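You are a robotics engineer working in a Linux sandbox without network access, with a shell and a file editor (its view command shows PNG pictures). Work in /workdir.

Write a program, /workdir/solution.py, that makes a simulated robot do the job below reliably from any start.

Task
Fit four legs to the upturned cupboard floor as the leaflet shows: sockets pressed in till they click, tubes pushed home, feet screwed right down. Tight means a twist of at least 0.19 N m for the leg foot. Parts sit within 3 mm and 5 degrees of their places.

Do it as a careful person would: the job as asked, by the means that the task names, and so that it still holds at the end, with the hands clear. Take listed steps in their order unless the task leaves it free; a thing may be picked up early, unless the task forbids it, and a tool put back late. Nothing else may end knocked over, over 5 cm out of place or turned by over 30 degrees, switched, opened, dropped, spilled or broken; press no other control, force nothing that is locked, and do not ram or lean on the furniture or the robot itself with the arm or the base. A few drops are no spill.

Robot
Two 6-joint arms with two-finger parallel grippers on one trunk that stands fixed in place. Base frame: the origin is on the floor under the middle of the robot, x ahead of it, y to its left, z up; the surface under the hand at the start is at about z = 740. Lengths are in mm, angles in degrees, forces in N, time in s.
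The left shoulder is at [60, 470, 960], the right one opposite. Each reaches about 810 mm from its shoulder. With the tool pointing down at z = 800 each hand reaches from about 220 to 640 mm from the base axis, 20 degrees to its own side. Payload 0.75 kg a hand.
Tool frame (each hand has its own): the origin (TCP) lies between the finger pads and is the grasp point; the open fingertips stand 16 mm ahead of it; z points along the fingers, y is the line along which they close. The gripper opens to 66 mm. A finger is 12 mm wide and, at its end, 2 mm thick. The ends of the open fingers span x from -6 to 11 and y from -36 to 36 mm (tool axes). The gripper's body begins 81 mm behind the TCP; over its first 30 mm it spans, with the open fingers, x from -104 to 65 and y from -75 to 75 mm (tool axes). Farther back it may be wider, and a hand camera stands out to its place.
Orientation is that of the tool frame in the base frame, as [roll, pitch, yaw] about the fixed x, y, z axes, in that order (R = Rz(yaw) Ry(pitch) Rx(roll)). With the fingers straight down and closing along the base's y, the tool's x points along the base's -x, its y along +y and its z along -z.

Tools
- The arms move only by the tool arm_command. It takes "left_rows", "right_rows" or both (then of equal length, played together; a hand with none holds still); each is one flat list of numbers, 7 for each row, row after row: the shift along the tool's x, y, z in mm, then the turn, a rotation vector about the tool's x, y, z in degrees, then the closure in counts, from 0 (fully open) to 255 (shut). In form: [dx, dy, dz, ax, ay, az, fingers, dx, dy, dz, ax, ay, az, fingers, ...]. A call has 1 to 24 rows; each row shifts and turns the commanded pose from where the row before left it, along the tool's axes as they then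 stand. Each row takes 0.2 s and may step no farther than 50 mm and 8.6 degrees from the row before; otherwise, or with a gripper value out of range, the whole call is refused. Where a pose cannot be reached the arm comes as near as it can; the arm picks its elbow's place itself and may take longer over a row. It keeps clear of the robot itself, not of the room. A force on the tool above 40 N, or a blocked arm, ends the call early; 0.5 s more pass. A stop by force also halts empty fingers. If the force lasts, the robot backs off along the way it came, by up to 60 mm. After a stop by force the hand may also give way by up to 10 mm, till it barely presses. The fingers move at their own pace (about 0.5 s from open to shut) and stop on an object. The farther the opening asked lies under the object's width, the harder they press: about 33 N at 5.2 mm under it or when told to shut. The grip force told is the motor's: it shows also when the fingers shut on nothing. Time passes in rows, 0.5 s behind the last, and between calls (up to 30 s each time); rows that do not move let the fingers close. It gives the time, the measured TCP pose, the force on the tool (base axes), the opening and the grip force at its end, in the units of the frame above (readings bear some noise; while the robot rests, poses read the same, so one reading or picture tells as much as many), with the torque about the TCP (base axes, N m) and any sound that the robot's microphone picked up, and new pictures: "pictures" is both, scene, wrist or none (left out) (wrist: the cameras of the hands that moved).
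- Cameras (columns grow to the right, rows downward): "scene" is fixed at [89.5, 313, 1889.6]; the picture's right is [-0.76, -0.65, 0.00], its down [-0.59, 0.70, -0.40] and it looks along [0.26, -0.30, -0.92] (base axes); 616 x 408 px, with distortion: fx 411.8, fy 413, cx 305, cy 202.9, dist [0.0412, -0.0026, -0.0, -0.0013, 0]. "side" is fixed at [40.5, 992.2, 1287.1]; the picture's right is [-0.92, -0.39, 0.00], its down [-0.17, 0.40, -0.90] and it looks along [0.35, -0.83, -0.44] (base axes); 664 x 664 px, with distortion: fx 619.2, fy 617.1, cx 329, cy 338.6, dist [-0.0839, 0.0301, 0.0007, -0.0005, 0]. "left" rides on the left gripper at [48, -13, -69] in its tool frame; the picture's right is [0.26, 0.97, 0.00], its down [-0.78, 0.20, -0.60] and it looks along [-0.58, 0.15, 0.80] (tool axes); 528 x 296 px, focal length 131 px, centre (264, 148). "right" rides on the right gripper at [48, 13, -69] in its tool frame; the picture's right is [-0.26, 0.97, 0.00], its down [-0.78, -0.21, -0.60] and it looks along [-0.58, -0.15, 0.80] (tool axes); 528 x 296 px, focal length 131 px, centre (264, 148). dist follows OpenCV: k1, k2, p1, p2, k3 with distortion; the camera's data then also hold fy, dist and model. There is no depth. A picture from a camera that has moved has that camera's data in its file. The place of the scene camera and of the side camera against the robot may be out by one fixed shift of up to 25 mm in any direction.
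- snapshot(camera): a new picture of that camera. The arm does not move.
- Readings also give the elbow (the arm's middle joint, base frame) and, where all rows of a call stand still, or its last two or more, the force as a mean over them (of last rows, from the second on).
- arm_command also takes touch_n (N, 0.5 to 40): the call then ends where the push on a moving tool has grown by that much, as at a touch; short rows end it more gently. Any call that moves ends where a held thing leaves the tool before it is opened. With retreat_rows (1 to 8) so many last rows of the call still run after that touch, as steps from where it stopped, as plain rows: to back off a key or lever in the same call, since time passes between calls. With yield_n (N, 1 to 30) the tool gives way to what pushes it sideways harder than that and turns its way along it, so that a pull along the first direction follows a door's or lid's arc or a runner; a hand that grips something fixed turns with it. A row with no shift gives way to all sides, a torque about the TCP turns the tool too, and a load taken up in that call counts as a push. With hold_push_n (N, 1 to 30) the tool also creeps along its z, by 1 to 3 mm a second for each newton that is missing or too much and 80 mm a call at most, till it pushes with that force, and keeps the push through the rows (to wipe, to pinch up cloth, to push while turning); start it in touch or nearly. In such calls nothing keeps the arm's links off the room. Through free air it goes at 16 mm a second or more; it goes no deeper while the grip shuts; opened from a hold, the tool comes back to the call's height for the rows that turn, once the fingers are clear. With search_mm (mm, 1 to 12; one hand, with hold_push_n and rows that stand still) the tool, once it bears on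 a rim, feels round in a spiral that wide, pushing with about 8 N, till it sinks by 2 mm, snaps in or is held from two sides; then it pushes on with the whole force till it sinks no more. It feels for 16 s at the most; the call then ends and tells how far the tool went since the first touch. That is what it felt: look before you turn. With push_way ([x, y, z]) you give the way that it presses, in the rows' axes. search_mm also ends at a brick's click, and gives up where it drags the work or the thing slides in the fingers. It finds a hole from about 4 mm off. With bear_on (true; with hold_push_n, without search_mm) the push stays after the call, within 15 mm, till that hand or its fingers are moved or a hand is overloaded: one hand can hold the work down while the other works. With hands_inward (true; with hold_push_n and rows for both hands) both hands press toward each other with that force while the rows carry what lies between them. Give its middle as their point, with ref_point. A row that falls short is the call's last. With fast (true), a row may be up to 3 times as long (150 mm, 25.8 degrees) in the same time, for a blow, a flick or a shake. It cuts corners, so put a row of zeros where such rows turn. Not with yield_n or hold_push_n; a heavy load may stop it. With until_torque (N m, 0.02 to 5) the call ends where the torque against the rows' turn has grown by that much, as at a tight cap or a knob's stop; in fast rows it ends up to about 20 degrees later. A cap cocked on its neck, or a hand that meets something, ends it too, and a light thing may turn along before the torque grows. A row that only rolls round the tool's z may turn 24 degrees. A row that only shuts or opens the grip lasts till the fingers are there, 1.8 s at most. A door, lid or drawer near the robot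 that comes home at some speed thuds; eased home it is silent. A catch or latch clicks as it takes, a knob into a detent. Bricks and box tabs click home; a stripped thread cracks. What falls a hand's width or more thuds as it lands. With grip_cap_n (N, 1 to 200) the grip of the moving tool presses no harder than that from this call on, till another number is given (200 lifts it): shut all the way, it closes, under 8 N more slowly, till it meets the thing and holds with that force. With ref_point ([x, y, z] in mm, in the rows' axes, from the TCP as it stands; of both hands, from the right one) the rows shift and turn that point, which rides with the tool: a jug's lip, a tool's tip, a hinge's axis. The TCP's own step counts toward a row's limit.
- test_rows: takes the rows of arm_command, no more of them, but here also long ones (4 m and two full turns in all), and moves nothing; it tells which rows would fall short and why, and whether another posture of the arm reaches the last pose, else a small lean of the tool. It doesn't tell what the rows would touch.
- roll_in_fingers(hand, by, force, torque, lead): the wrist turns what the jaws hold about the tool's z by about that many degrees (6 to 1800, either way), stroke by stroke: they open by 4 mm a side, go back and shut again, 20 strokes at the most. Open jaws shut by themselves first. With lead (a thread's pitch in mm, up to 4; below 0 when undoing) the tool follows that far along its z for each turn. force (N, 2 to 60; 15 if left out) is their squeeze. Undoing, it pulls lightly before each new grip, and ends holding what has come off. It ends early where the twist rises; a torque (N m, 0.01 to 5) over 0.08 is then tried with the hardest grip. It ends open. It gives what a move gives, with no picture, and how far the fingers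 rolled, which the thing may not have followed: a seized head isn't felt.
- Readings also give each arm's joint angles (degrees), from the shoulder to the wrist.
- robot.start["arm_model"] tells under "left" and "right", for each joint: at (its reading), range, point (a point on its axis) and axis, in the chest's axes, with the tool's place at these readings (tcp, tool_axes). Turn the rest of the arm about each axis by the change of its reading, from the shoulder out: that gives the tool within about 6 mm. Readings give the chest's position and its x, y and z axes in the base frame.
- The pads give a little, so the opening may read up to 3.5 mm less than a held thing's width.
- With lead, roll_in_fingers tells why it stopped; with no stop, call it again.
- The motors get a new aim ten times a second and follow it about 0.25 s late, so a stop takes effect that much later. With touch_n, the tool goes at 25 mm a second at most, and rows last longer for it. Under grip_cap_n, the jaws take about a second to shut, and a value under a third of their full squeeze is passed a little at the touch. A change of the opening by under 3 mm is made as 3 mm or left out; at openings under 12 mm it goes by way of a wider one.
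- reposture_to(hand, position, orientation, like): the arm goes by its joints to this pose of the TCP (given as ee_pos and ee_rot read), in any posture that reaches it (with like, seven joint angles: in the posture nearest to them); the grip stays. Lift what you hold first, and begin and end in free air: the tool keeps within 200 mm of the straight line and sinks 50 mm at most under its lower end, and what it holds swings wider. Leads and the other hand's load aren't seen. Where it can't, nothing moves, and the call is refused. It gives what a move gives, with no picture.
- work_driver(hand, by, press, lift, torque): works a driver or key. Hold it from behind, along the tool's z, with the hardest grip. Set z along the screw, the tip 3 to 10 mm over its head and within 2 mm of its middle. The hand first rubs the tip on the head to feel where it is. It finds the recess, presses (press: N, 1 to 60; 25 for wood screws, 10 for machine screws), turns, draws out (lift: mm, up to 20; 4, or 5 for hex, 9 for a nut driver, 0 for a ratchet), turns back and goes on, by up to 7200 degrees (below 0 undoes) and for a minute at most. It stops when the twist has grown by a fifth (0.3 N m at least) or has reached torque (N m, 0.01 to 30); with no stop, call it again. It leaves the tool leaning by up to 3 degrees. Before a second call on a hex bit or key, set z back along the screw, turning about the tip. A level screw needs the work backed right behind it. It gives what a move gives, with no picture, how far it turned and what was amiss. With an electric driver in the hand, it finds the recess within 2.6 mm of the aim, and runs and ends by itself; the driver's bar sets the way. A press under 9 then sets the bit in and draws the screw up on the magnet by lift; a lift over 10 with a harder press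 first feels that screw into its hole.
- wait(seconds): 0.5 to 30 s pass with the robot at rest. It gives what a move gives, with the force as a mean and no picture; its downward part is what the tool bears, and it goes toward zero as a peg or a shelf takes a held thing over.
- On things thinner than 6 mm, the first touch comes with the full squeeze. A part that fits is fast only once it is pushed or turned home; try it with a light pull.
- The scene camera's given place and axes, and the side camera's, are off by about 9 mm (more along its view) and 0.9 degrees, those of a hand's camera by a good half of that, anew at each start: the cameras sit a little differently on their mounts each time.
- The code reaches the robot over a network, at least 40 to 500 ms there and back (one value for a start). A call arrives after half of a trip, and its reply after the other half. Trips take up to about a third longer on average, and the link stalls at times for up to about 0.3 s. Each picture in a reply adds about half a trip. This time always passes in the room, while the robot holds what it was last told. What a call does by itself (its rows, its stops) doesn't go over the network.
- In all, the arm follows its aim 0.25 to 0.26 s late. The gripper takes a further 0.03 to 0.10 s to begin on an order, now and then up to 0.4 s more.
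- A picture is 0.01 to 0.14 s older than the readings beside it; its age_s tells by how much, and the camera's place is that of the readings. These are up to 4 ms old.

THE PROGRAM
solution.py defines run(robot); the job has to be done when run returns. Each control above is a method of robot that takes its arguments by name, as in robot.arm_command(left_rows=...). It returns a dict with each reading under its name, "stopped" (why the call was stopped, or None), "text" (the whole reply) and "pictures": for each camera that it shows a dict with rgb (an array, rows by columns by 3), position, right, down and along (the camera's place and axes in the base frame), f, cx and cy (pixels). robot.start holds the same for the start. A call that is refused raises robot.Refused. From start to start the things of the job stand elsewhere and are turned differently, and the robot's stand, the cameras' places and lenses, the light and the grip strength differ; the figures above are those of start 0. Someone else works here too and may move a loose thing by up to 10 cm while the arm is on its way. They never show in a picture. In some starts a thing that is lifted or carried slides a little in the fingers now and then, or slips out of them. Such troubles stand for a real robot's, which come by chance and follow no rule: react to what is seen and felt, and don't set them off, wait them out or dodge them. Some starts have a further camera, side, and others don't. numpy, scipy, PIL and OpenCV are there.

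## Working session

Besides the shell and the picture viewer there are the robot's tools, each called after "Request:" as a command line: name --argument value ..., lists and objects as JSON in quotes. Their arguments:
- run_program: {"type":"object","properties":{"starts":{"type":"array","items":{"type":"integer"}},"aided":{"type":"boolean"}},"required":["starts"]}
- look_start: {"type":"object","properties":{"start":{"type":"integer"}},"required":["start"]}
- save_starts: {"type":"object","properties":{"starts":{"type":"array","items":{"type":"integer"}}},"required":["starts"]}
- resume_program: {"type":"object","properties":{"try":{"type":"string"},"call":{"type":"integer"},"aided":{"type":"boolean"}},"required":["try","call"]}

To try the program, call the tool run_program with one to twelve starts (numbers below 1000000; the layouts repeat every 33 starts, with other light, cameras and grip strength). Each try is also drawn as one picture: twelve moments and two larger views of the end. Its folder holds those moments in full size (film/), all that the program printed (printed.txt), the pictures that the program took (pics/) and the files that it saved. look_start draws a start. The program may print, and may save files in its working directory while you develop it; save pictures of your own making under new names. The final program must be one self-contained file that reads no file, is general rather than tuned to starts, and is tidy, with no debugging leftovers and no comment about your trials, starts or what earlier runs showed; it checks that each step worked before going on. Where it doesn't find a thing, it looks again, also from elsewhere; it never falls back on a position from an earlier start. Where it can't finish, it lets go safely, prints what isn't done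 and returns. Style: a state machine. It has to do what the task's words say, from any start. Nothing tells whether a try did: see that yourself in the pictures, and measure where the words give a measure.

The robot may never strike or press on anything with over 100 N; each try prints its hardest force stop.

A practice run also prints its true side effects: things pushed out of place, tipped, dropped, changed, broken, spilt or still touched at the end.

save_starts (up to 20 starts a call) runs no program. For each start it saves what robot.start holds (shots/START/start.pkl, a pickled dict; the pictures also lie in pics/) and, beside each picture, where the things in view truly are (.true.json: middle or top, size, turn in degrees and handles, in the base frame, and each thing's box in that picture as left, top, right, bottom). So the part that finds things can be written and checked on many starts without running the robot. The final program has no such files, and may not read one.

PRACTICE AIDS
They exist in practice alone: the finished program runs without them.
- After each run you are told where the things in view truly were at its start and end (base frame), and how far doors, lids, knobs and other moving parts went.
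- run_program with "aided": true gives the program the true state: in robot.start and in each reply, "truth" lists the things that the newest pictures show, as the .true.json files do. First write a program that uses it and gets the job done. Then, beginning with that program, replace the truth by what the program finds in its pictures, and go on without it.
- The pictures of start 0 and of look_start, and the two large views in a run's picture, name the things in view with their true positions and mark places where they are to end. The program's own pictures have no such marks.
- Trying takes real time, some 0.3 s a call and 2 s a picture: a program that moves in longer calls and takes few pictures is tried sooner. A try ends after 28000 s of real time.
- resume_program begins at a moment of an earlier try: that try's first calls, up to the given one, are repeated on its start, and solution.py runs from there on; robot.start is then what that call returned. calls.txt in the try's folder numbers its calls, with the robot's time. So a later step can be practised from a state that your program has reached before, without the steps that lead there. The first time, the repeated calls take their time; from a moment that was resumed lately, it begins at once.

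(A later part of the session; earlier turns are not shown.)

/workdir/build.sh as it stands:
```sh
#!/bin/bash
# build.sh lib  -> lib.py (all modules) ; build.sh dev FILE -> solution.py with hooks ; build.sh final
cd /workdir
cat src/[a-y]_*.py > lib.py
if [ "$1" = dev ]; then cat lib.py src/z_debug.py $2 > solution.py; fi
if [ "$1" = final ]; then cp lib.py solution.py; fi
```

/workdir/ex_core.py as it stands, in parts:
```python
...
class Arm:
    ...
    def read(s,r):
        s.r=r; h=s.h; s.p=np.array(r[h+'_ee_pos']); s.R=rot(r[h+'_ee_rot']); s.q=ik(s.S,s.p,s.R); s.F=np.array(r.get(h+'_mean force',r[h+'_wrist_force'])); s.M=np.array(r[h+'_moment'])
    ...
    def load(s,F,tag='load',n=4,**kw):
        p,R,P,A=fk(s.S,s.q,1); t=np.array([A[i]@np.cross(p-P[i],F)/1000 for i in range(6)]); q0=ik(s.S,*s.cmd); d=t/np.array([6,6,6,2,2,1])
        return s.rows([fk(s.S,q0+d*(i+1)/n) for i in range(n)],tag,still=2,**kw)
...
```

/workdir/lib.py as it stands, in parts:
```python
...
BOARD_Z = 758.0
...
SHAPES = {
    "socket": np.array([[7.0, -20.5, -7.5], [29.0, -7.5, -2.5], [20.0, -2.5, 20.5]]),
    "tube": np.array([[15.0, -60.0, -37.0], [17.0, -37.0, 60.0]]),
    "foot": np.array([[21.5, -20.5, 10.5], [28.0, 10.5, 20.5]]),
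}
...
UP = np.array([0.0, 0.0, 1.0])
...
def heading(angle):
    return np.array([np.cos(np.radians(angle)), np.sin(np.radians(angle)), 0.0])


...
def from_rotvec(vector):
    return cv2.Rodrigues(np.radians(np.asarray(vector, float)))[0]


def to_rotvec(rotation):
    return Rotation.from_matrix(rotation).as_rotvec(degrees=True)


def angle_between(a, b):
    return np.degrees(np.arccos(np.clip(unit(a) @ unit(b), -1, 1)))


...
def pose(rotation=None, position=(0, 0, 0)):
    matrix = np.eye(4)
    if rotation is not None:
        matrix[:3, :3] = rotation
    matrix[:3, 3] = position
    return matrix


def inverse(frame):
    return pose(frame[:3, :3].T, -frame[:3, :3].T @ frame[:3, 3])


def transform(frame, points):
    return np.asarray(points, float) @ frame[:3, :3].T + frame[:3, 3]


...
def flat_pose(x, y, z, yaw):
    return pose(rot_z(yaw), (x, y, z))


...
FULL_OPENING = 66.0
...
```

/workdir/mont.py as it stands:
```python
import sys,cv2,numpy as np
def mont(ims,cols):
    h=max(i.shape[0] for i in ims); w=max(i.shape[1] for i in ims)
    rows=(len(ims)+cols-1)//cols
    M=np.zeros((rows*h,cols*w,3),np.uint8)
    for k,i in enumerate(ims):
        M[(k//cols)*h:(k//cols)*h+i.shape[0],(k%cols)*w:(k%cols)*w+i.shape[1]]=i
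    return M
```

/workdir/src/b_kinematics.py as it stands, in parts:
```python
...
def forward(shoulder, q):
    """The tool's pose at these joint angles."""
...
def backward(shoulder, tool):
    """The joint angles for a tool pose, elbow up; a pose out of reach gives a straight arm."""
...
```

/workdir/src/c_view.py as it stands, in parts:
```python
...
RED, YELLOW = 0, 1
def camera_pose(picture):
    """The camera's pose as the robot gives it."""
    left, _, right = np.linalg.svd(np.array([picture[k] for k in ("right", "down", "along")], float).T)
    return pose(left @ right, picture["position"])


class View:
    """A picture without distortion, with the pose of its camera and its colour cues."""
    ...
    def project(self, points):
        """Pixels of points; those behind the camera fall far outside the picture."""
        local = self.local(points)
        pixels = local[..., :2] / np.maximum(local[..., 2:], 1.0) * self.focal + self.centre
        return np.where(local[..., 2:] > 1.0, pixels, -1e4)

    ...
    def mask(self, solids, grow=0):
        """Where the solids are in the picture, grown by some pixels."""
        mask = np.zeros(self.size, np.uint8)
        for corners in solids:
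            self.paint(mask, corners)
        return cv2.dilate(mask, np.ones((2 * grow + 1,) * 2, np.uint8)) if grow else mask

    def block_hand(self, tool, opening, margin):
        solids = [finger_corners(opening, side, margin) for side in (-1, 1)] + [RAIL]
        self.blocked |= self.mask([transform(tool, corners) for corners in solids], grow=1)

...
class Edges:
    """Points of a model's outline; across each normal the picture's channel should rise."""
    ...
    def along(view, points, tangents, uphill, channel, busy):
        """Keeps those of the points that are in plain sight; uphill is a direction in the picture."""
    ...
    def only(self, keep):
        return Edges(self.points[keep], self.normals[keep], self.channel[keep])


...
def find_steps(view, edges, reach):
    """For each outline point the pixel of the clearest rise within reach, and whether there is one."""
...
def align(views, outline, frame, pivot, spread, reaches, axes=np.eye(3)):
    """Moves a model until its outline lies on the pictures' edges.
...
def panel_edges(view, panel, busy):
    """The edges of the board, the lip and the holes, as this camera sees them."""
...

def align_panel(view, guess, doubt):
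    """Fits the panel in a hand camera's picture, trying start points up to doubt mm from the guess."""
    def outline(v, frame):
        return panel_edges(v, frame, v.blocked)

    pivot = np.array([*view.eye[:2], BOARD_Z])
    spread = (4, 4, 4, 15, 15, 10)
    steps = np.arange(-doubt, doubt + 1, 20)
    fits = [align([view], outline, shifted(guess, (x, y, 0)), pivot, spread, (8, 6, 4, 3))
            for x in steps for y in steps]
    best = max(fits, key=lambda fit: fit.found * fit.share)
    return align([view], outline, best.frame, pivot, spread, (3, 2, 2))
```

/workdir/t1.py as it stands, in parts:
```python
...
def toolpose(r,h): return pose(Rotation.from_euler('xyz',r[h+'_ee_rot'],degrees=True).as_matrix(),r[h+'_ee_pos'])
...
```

View /workdir/v/a.png

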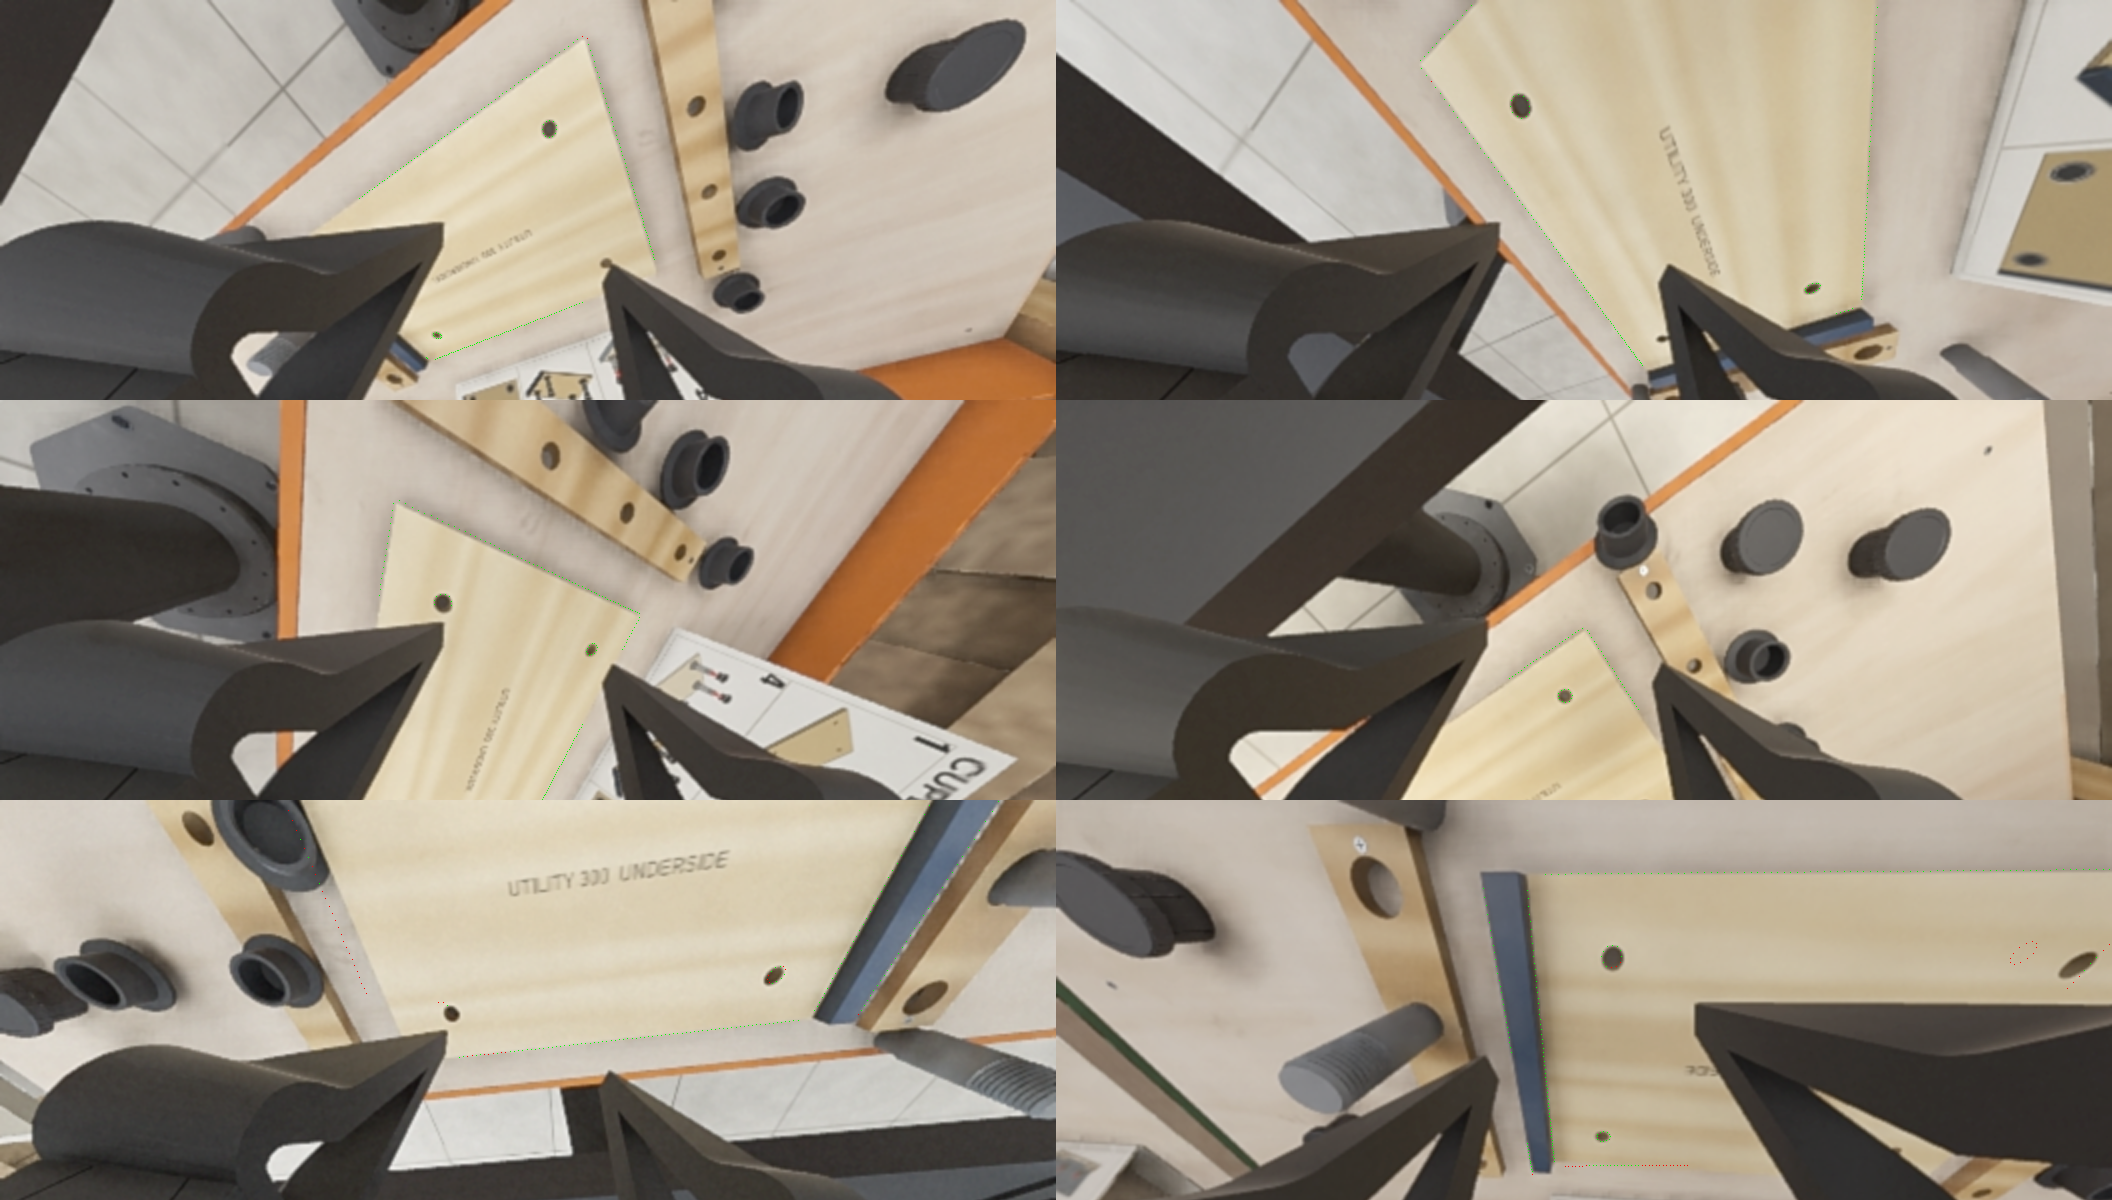

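```bash
cd /workdir && cat > src/d_parts.py <<'E'


# ---------------------------------------------------------------------------------------------
# The parts
# ---------------------------------------------------------------------------------------------

CIRCLE = np.array([heading(a) for a in np.arange(0, 360, 7.5)])


@dataclass(eq=False)
class Part:
    """A socket, tube or foot; its frame's z runs along its axis, upward when it is fitted."""
    kind: str
    frame: np.ndarray
    hole: int = None

    @property
    def centre(self):
        return self.frame[:3, 3]

    @property
    def axis(self):
        return self.frame[:3, 2]

    @property
    def tilt(self):
        return angle_between(self.axis, UP)

    def moved(self, motion):
        return Part(self.kind, motion @ self.frame, self.hole)

    def solids(self, margin=0.0):
        """For each of its cylinders, points around both ends."""
        return [transform(self.frame, np.vstack([CIRCLE[::2] * (radius + margin) + UP * z
                                                 for z in (low - margin, high + margin)]))
                for radius, low, high in SHAPES[self.kind]]

    def points(self):
        return np.vstack(self.solids())

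    def distance(self, points):
        """How far points are from the part's surface; negative inside."""
        local = transform(inverse(self.frame), points)
        radius, low, high = SHAPES[self.kind].T
        sideways = np.hypot(local[..., 0], local[..., 1])[..., None] - radius
        lengthways = np.maximum(low - local[..., 2:], local[..., 2:] - high)
        outside = np.hypot(np.maximum(sideways, 0), np.maximum(lengthways, 0))
        return np.min(outside + np.minimum(np.maximum(sideways, lengthways), 0), axis=-1)

    def covers(self, view, pixels):
        """Whether the rays of these pixels meet the part."""
        origin = transform(inverse(self.frame), view.eye)
        rays = view.rays(pixels) @ self.frame[:3, :3]
        radius, low, high = SHAPES[self.kind].T
        flat = np.sum(rays[:, :2] ** 2, 1, keepdims=True) + 1e-12
        nearest = -(rays[:, :2] @ origin[:2])[:, None] / flat
        square = nearest ** 2 - (origin[:2] @ origin[:2] - radius ** 2) / flat
        half = np.sqrt(np.maximum(square, 0))
        ends = (np.stack([low, high])[:, None] - origin[2]) / (rays[:, 2:] + 1e-12)
        return np.any(np.maximum(nearest - half, ends.min(0)) < np.minimum(nearest + half, ends.max(0)), axis=1)

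    def edges(self, view, busy):
        """The part's outline against a lighter background."""
        eye = transform(inverse(self.frame), view.eye)
        away, towards = np.hypot(eye[0], eye[1]), np.degrees(np.arctan2(eye[1], eye[0]))
        points, tangents, middles = [], [], []
        for radius, low, high in SHAPES[self.kind]:
            count = len(points)
            for z in (low, high):
                points.append(CIRCLE * radius + UP * z)
                tangents.append(np.cross(UP, CIRCLE))
            if away > radius:
                heights = np.arange(low + 1.5, high, 3.0)[:, None] * UP
                for side in (-1, 1):
                    points.append(radius * heading(towards + side * np.degrees(np.arccos(radius / away))) + heights)
                    tangents.append(np.tile(UP, (len(heights), 1)))
            middles += [np.tile(UP * (low + high) / 2, (len(p), 1)) for p in points[count:]]
        points, middles = (transform(self.frame, np.vstack(p)) for p in (points, middles))
        edges = Edges.along(view, points, np.vstack(tangents) @ self.frame[:3, :3].T,
                            view.project(points) - view.project(middles), RED, busy)
        pixels = view.project(edges.points)
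        return edges.only(~self.covers(view, pixels + 0.4 * edges.normals)
                          & ~self.covers(view, pixels + 2.0 * edges.normals))


def standing(kind, x, y, z):
    return Part(kind, pose(None, (x, y, z)))


def outline_of(parts):
    return [solid for part in parts for solid in part.solids()]


def align_part(views, part, others, spread, reaches, axes=np.eye(3)):
    """Fits a part's outline, leaving out the places where other dark things lie behind or before it."""
    busy = {id(view): view.blocked | view.mask(others, grow=3) for view in views}
    return align(views, lambda view, frame: Part(part.kind, frame).edges(view, busy[id(view)]),
                 part.frame, part.centre, spread, reaches, axes)
E
cat > src/e_calibration.py <<'E'


# ---------------------------------------------------------------------------------------------
# Calibration of an arm and its camera
# ---------------------------------------------------------------------------------------------

class Calibration:
    """Joint offsets, the shoulder's shift and the camera's seat, which the readings do not tell."""

    SPREAD = np.array([1, 1, 1, 3, 3, 3, 5, 5, 3, 0.6, 0.6, 0.6, 6, 6, 6], float)

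    def __init__(self, shoulder, mount, values=None):
        self.given_shoulder, self.given_mount = shoulder, mount
        self.values = np.zeros(15) if values is None else values
        self.offsets = self.values[:6]
        self.shoulder = shoulder + self.values[6:9]
        self.mount = pose(from_rotvec(self.values[9:12]) @ mount[:3, :3], mount[:3, 3] + self.values[12:])

    def tool(self, q):
        return forward(self.shoulder, q + self.offsets)

    def joints(self, tool):
        return backward(self.shoulder, tool) - self.offsets

    def camera(self, q):
        return self.tool(q) @ self.mount

    def varied(self, values):
        return Calibration(self.given_shoulder, self.given_mount, values)


def fit_calibration(calibration, sightings, panel, panel_spread):
    """The calibration and panel pose that explain sightings (joints, camera pose, Fit) of the panel."""
    play = np.diag([0.15, 0.15, 0.15, 0.6, 0.6, 0.6]) ** 2
    weights = [np.linalg.cholesky(np.linalg.inv(np.linalg.inv(fit.information + 1e-3 * np.eye(6)) + play)).T
               for _, _, fit in sightings]
    spread = np.r_[Calibration.SPREAD, panel_spread]

    def unpack(x):
        return calibration.varied(x[:15]), panel @ flat_pose(x[15], x[16], 0.0, x[17])

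    def mismatches(x):
        model, frame = unpack(x)
        rows = []
        for (q, camera, fit), weight in zip(sightings, weights):
            motion = camera @ inverse(model.camera(q)) @ frame @ inverse(fit.frame)
            pivot = np.array([*camera[:2, 3], BOARD_Z])
            turn = np.degrees(cv2.Rodrigues(motion[:3, :3])[0].ravel())
            rows.append(weight @ np.r_[turn, transform(motion, pivot) - pivot])
        return np.array(rows)

    x, trust = np.r_[calibration.values, 0, 0, 0], np.ones(len(sightings))
    for _ in range(5):
        x = least_squares(lambda v: np.r_[(mismatches(v) * trust[:, None]).ravel(), v / spread], x, max_nfev=3).x
        sizes = np.linalg.norm(mismatches(x), axis=1)
        trust = 1 / np.sqrt(1 + (sizes / 3) ** 4)
    return (*unpack(x), int(np.sum(sizes < 5)))


def calibrate(calibration, shots, panel, panel_spread):
    """Calibrates an arm from shots (joints, picture) of the panel; also tells how many agree."""
    agreeing = 0
    for rough in (True, False, False):
        sightings = []
        for q, picture in shots:
            view = View(picture, calibration.camera(q))
            view.block_hand(calibration.tool(q), FULL_OPENING, 5.0 if rough else 1.5)
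            fit = align_panel(view, panel, 40) if rough else align_panel(view, panel, 0, tight=0.2)
            if fit.found > 50 and fit.share > 0.5:
                sightings.append((q, view.camera, fit))
        if len(sightings) < 4:
            return calibration, panel, 0
        calibration, panel, agreeing = fit_calibration(calibration, sightings, panel, panel_spread)
    return calibration, panel, agreeing
E
python3 - <<'E'
s=open('/workdir/src/c_view.py').read()
s=s.replace("def align_panel(view, guess, doubt):","def align_panel(view, guess, doubt, tight=1.0):").replace("(x, y, 0)), pivot, spread, (8, 6, 4, 3))","(x, y, 0)), pivot, spread * tight, (8, 6, 4, 3))").replace("spread = (4, 4, 4, 15, 15, 10)","spread = np.array([4, 4, 4, 15, 15, 10])")
open('/workdir/src/c_view.py','w').write(s)
E
./build.sh lib
cat > t5.py <<'E'
from t1 import *
CAL={}
def things(r):
    T=r['truth']; return T if isinstance(T,list) else T['things']
if __name__=='__main__':
  for st in (3,4,8,9,12,15):
    s,L=pickle.load(open('runs/024_start%d/log.pkl'%st,'rb'))
    c=[t for t in things(s) if 'panel' in t['name']][0]['centre']; P=flat_pose(c[0],c[1]+11,758,0)
    for h in ('left','right'):
        S=np.array([60,470 if h=='left' else -470,960.]); t0=time.time()
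        C=Calibration(S,inverse(toolpose(s,h))@camera_pose(s['pictures'][h]))
        shots=[(backward(S,toolpose(l[4],h)),l[4]['pictures'][h]) for l in L if l and l[1]=='cal' and l[0]==h]
        C,P2,n=calibrate(C,shots,P,(.1,.1,.01)); CAL[st,h]=C.values; o=[]; e=[]
        for q,p in shots:
            v=View(p,C.camera(q)); v.block_hand(C.tool(q),66,1.5); E=panel_edges(v,P2,v.blocked); stp,ok=find_steps(v,E,4); r=((stp-v.project(E.points))*E.normals).sum(1)[ok]; o.append(np.median(abs(r)))
            piv=C.tool(q)[:3,3]*[1,1,0]+[0,0,758]; f=align([v],lambda v,F:panel_edges(v,F,v.blocked),P2,piv,[.3,.3,.5,5,5,1.5],(4,3,2)); m=f.frame@inverse(P2); e.append(np.r_[to_rotvec(m[:3,:3]),transform(m,piv)-piv])
        print(st,h[0],n,'%.1fs'%(time.time()-t0),C.values.round(1),'px %.2f'%np.mean(o),np.sqrt(np.mean(np.square(e),0)))
  pickle.dump(CAL,open('cal24.pkl','wb'))
E
python3 t5.py
```

```text
3 l 10 5.5s [-0.2  0.  -0.7 -0.   2.1 -1.3  5.1  2.8 -5.8  0.1  0.3 -0.1 -1.   1.3  2.9] px 0.35 [0.15 0.1  0.08 0.52 0.77 0.47]
3 r 9 5.8s [ 0.4  0.1  0.2 -0.9 -0.2 -2.   1.9  1.3  2.1  0.1 -0.2 -0.   1.5 -4.  -6.4] px 0.28 [0.12 0.08 0.13 0.34 0.32 0.22]
4 l 9 5.5s [-0.2 -0.4  0.1 -0.6 -1.2 -2.2 -1.3  3.2 -3.  -0.2 -0.2 -0.1  6.1 -2.1 -8.9] px 0.32 [0.13 0.06 0.12 0.41 0.76 0.4 ]
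4 r 10 5.2s [ 0.1  0.3 -0.3  0.5 -2.   1.7 -6.  -0.6  0.7  0.4 -0.2  0.1 -5.6 -6.4  6.5] px 0.31 [0.09 0.09 0.09 0.2  0.36 0.33]
8 l 10 5.5s [-0.   0.2 -0.6 -0.4  2.2  0.8  6.5  2.3 -3.8 -0.1  0.1  0.  -0.6  1.6 -9.3] px 0.43 [0.09 0.08 0.12 0.66 0.71 0.76]
8 r 9 5.3s [-0.1  0.4 -0.3  0.6  0.8 -1.5  2.8 -0.5  1.5 -0.6  0.2 -0.  -1.3 -4.8  4.4] px 0.26 [0.11 0.1  0.1  0.31 0.3  0.31]
9 l 10 5.5s [ 0.7 -0.1 -0.4 -2.2  1.1  3.5  2.1  2.3 -4.1  0.2  0.   0.1  1.4 -0.1 -6.9] px 0.29 [0.09 0.04 0.08 0.56 0.75 0.51]
9 r 10 5.4s [ 0.2  0.6 -0.2 -1.8  3.5 -0.8 10.   3.8  2.4  0.  -0.  -0.  -8.6 -4.1  7.4] px 0.25 [0.07 0.04 0.08 0.34 0.41 0.34]
12 l 10 5.2s [ 0.2 -0.1 -0.4 -0.9 -0.6  4.2 -3.2  2.5 -4.6 -0.1  0.6  0.1  0.1  2.9 -5.7] px 0.28 [0.12 0.05 0.09 0.47 0.56 0.46]
12 r 9 5.4s [ 0.2  0.  -0.2  0.1 -0.2  2.   0.5  1.8  1.   0.1  0.1  0.  -6.2  2.5 10.7] px 0.28 [0.14 0.09 0.11 0.37 0.44 0.36]
15 l 10 6.4s [-0.6 -0.9  0.9  0.3 -1.4 -0.5  1.9  0.7 -5.2  0.3  0.4 -0.   2.8  1.3 -3.3] px 0.35 [0.12 0.08 0.17 0.36 0.94 0.63]
15 r 9 5.9s [-0.6 -0.1  0.3  1.9 -0.8  1.1 -1.   2.1  1.6 -0.5  0.2  0.1  1.  -1.2 -5.4] px 0.38 [0.1  0.06 0.13 0.37 0.4  0.72]
```

```bash
cd /workdir; ls; ls src; cat build.sh; wc -l src/*; cat src/a_geometry.py src/b_kinematics.py
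```

```text
aj.py
an1.py
an2.py
an3.py
build.sh
cal0.pkl
cal24.pkl
calfits.pkl
ex1.py
ex2.py
ex_core.py
geo.py
kin.py
lay.py
leaf.py
lib.py
mont.py
pics
runs
shots
show.py
solution.py
src
start0
t1.py
t2.py
t3.py
t4.py
t5.py
tr.py
v
a_geometry.py
b_kinematics.py
c_view.py
d_parts.py
e_calibration.py
#!/bin/bash
# build.sh lib  -> lib.py (all modules) ; build.sh dev FILE -> solution.py with hooks ; build.sh final
cd /workdir
cat src/[a-y]_*.py > lib.py
if [ "$1" = dev ]; then cat lib.py src/z_debug.py $2 > solution.py; fi
if [ "$1" = final ]; then cp lib.py solution.py; fi
  120 src/a_geometry.py
   59 src/b_kinematics.py
  272 src/c_view.py
   98 src/d_parts.py
   74 src/e_calibration.py
  623 total
"""Fits four legs (socket, tube, foot) to an upturned cupboard floor with two soft arms.

The scene camera maps the table, the hand cameras calibrate the arms on the panel and guide
every grasp and insertion, and a state machine works through the steps of the leaflet.
Lengths are in mm, angles in degrees, forces in N; poses are 4 x 4 matrices in the base frame.
"""
import itertools
from dataclasses import dataclass, field

import cv2
import numpy as np
from scipy.ndimage import map_coordinates
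from scipy.optimize import least_squares
from scipy.spatial.transform import Rotation

# ---------------------------------------------------------------------------------------------
# Sizes of the things
# ---------------------------------------------------------------------------------------------

TABLE_Z = 740.0
BOARD_Z = 758.0
LIP_Z = 776.0
RACK_Z = 756.0

# The panel's frame has its origin in the middle of the board's top, with the lip towards -y.
BOARD_HALF = np.array([130.0, 200.0])
LIP_WIDTH = 22.0
HOLE_RADIUS = 7.0
HOLES = np.array([[-85.0, 145.0], [-85.0, -145.0], [85.0, 145.0], [85.0, -145.0]])

# Each part is a stack of cylinders (radius, from, to) along its axis, from its middle.
SHAPES = {
    "socket": np.array([[7.0, -20.5, -7.5], [29.0, -7.5, -2.5], [20.0, -2.5, 20.5]]),
    "tube": np.array([[15.0, -60.0, -37.0], [17.0, -37.0, 60.0]]),
    "foot": np.array([[21.5, -20.5, 10.5], [28.0, 10.5, 20.5]]),
}
KINDS = ("socket", "tube", "foot")
FITTED_Z = {"socket": 765.5, "tube": 823.0, "foot": 878.0}

UP = np.array([0.0, 0.0, 1.0])


# ---------------------------------------------------------------------------------------------
# Geometry
# ---------------------------------------------------------------------------------------------

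def unit(v):
    v = np.asarray(v, float)
    return v / (np.linalg.norm(v, axis=-1, keepdims=True) + 1e-12)


def heading(angle):
    return np.array([np.cos(np.radians(angle)), np.sin(np.radians(angle)), 0.0])


def rot_z(angle):
    c, s = np.cos(np.radians(angle)), np.sin(np.radians(angle))
    return np.array([[c, -s, 0.0], [s, c, 0.0], [0.0, 0.0, 1.0]])


def rot_y(angle):
    c, s = np.cos(np.radians(angle)), np.sin(np.radians(angle))
    return np.array([[c, 0.0, s], [0.0, 1.0, 0.0], [-s, 0.0, c]])


def from_rotvec(vector):
    return cv2.Rodrigues(np.radians(np.asarray(vector, float)))[0]


def to_rotvec(rotation):
    return Rotation.from_matrix(rotation).as_rotvec(degrees=True)


def angle_between(a, b):
    return np.degrees(np.arccos(np.clip(unit(a) @ unit(b), -1, 1)))


def turn_onto(a, b):
    """The least rotation that takes direction a to direction b."""
    normal = np.cross(a, b)
    if np.linalg.norm(normal) < 1e-9:
        normal = np.cross(a, [1.0, 0.1, 0.0])
    return from_rotvec(unit(normal) * angle_between(a, b))


def pose(rotation=None, position=(0, 0, 0)):
    matrix = np.eye(4)
    if rotation is not None:
        matrix[:3, :3] = rotation
    matrix[:3, 3] = position
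    return matrix


def inverse(frame):
    return pose(frame[:3, :3].T, -frame[:3, :3].T @ frame[:3, 3])


def transform(frame, points):
    return np.asarray(points, float) @ frame[:3, :3].T + frame[:3, 3]


def shifted(frame, offset):
    return pose(frame[:3, :3], frame[:3, 3] + offset)


def about(pivot, rotation, offset=0.0):
    """The motion that turns about a pivot and then shifts."""
    return pose(rotation, pivot - rotation @ pivot + offset)


def yaw_of(frame):
    return np.degrees(np.arctan2(frame[1, 0], frame[0, 0]))


def flat_pose(x, y, z, yaw):
    return pose(rot_z(yaw), (x, y, z))


def box_corners(low, high):
    return np.array(list(itertools.product(*zip(low, high))), float)


# ---------------------------------------------------------------------------------------------
# Arm kinematics and the shape of the hand
# ---------------------------------------------------------------------------------------------

UPPER_ARM, FOREARM, WRIST_TO_TCP = 305.85, 300.0, 199.72
ELBOW_OFFSET = 11.27
FULL_OPENING = 66.0
FINGERTIP_Z = 15.5


def forward(shoulder, q):
    """The tool's pose at these joint angles."""
    plane = rot_z(q[0])
    forearm = plane @ rot_y(q[1] + q[2])
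    tool = forearm @ rot_z(q[3]) @ rot_y(q[4]) @ rot_z(q[5])
    elbow = shoulder + plane @ rot_y(q[1] + ELBOW_OFFSET)[:, 2] * UPPER_ARM
    return pose(tool, elbow + forearm[:, 2] * FOREARM + tool[:, 2] * WRIST_TO_TCP)


def backward(shoulder, tool):
    """The joint angles for a tool pose, elbow up; a pose out of reach gives a straight arm."""
    wrist = tool[:3, 3] - tool[:3, 2] * WRIST_TO_TCP - shoulder
    swing = np.degrees(np.arctan2(wrist[1], wrist[0]))
    cosine = (wrist @ wrist - UPPER_ARM ** 2 - FOREARM ** 2) / (2 * UPPER_ARM * FOREARM)
    bend = np.arccos(np.clip(cosine, -1, 1))
    lift = np.degrees(np.arctan2(np.hypot(wrist[0], wrist[1]), wrist[2])
                      - np.arctan2(FOREARM * np.sin(bend), UPPER_ARM + FOREARM * np.cos(bend)))
    bend = np.degrees(bend)
    rest = (rot_z(swing) @ rot_y(lift + bend)).T @ tool[:3, :3]
    hand = np.degrees([np.arctan2(rest[1, 2], rest[0, 2]), np.arccos(np.clip(rest[2, 2], -1, 1)),
                       np.arctan2(rest[2, 1], -rest[2, 0])])
    return np.array([swing, lift - ELBOW_OFFSET, bend + ELBOW_OFFSET, *hand])


def joint_torques(shoulder, q, force):
    """The joint torques (N m) with which the tool exerts a force."""
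    here = forward(shoulder, q)[:3, 3]
    moved = np.array([forward(shoulder, q + step)[:3, 3] for step in np.eye(6) * 0.01])
    return (moved - here) @ force / np.radians(0.01) / 1000


def tool_down(azimuth, lean=0.0):
    """Fingers down, tips leaning towards the azimuth, the camera on the other side."""
    return rot_z(azimuth) @ rot_y(180.0 - lean)


def finger_corners(opening, side, margin=0.0):
    """The corners of one finger in the tool's frame."""
    inner = opening / 2 - margin
    corners = []
    for z, x_low, x_high, thickness in ((FINGERTIP_Z + margin, -5, 6, 3), (-62, -27, 29, 27)):
        for x in (x_low - margin, x_high + margin):
            corners += [(x, side * y, z) for y in (inner, inner + thickness + 2 * margin)]
    return np.array(corners, float)


RAIL = box_corners((-40, -76, -110), (30, 76, -76))
```

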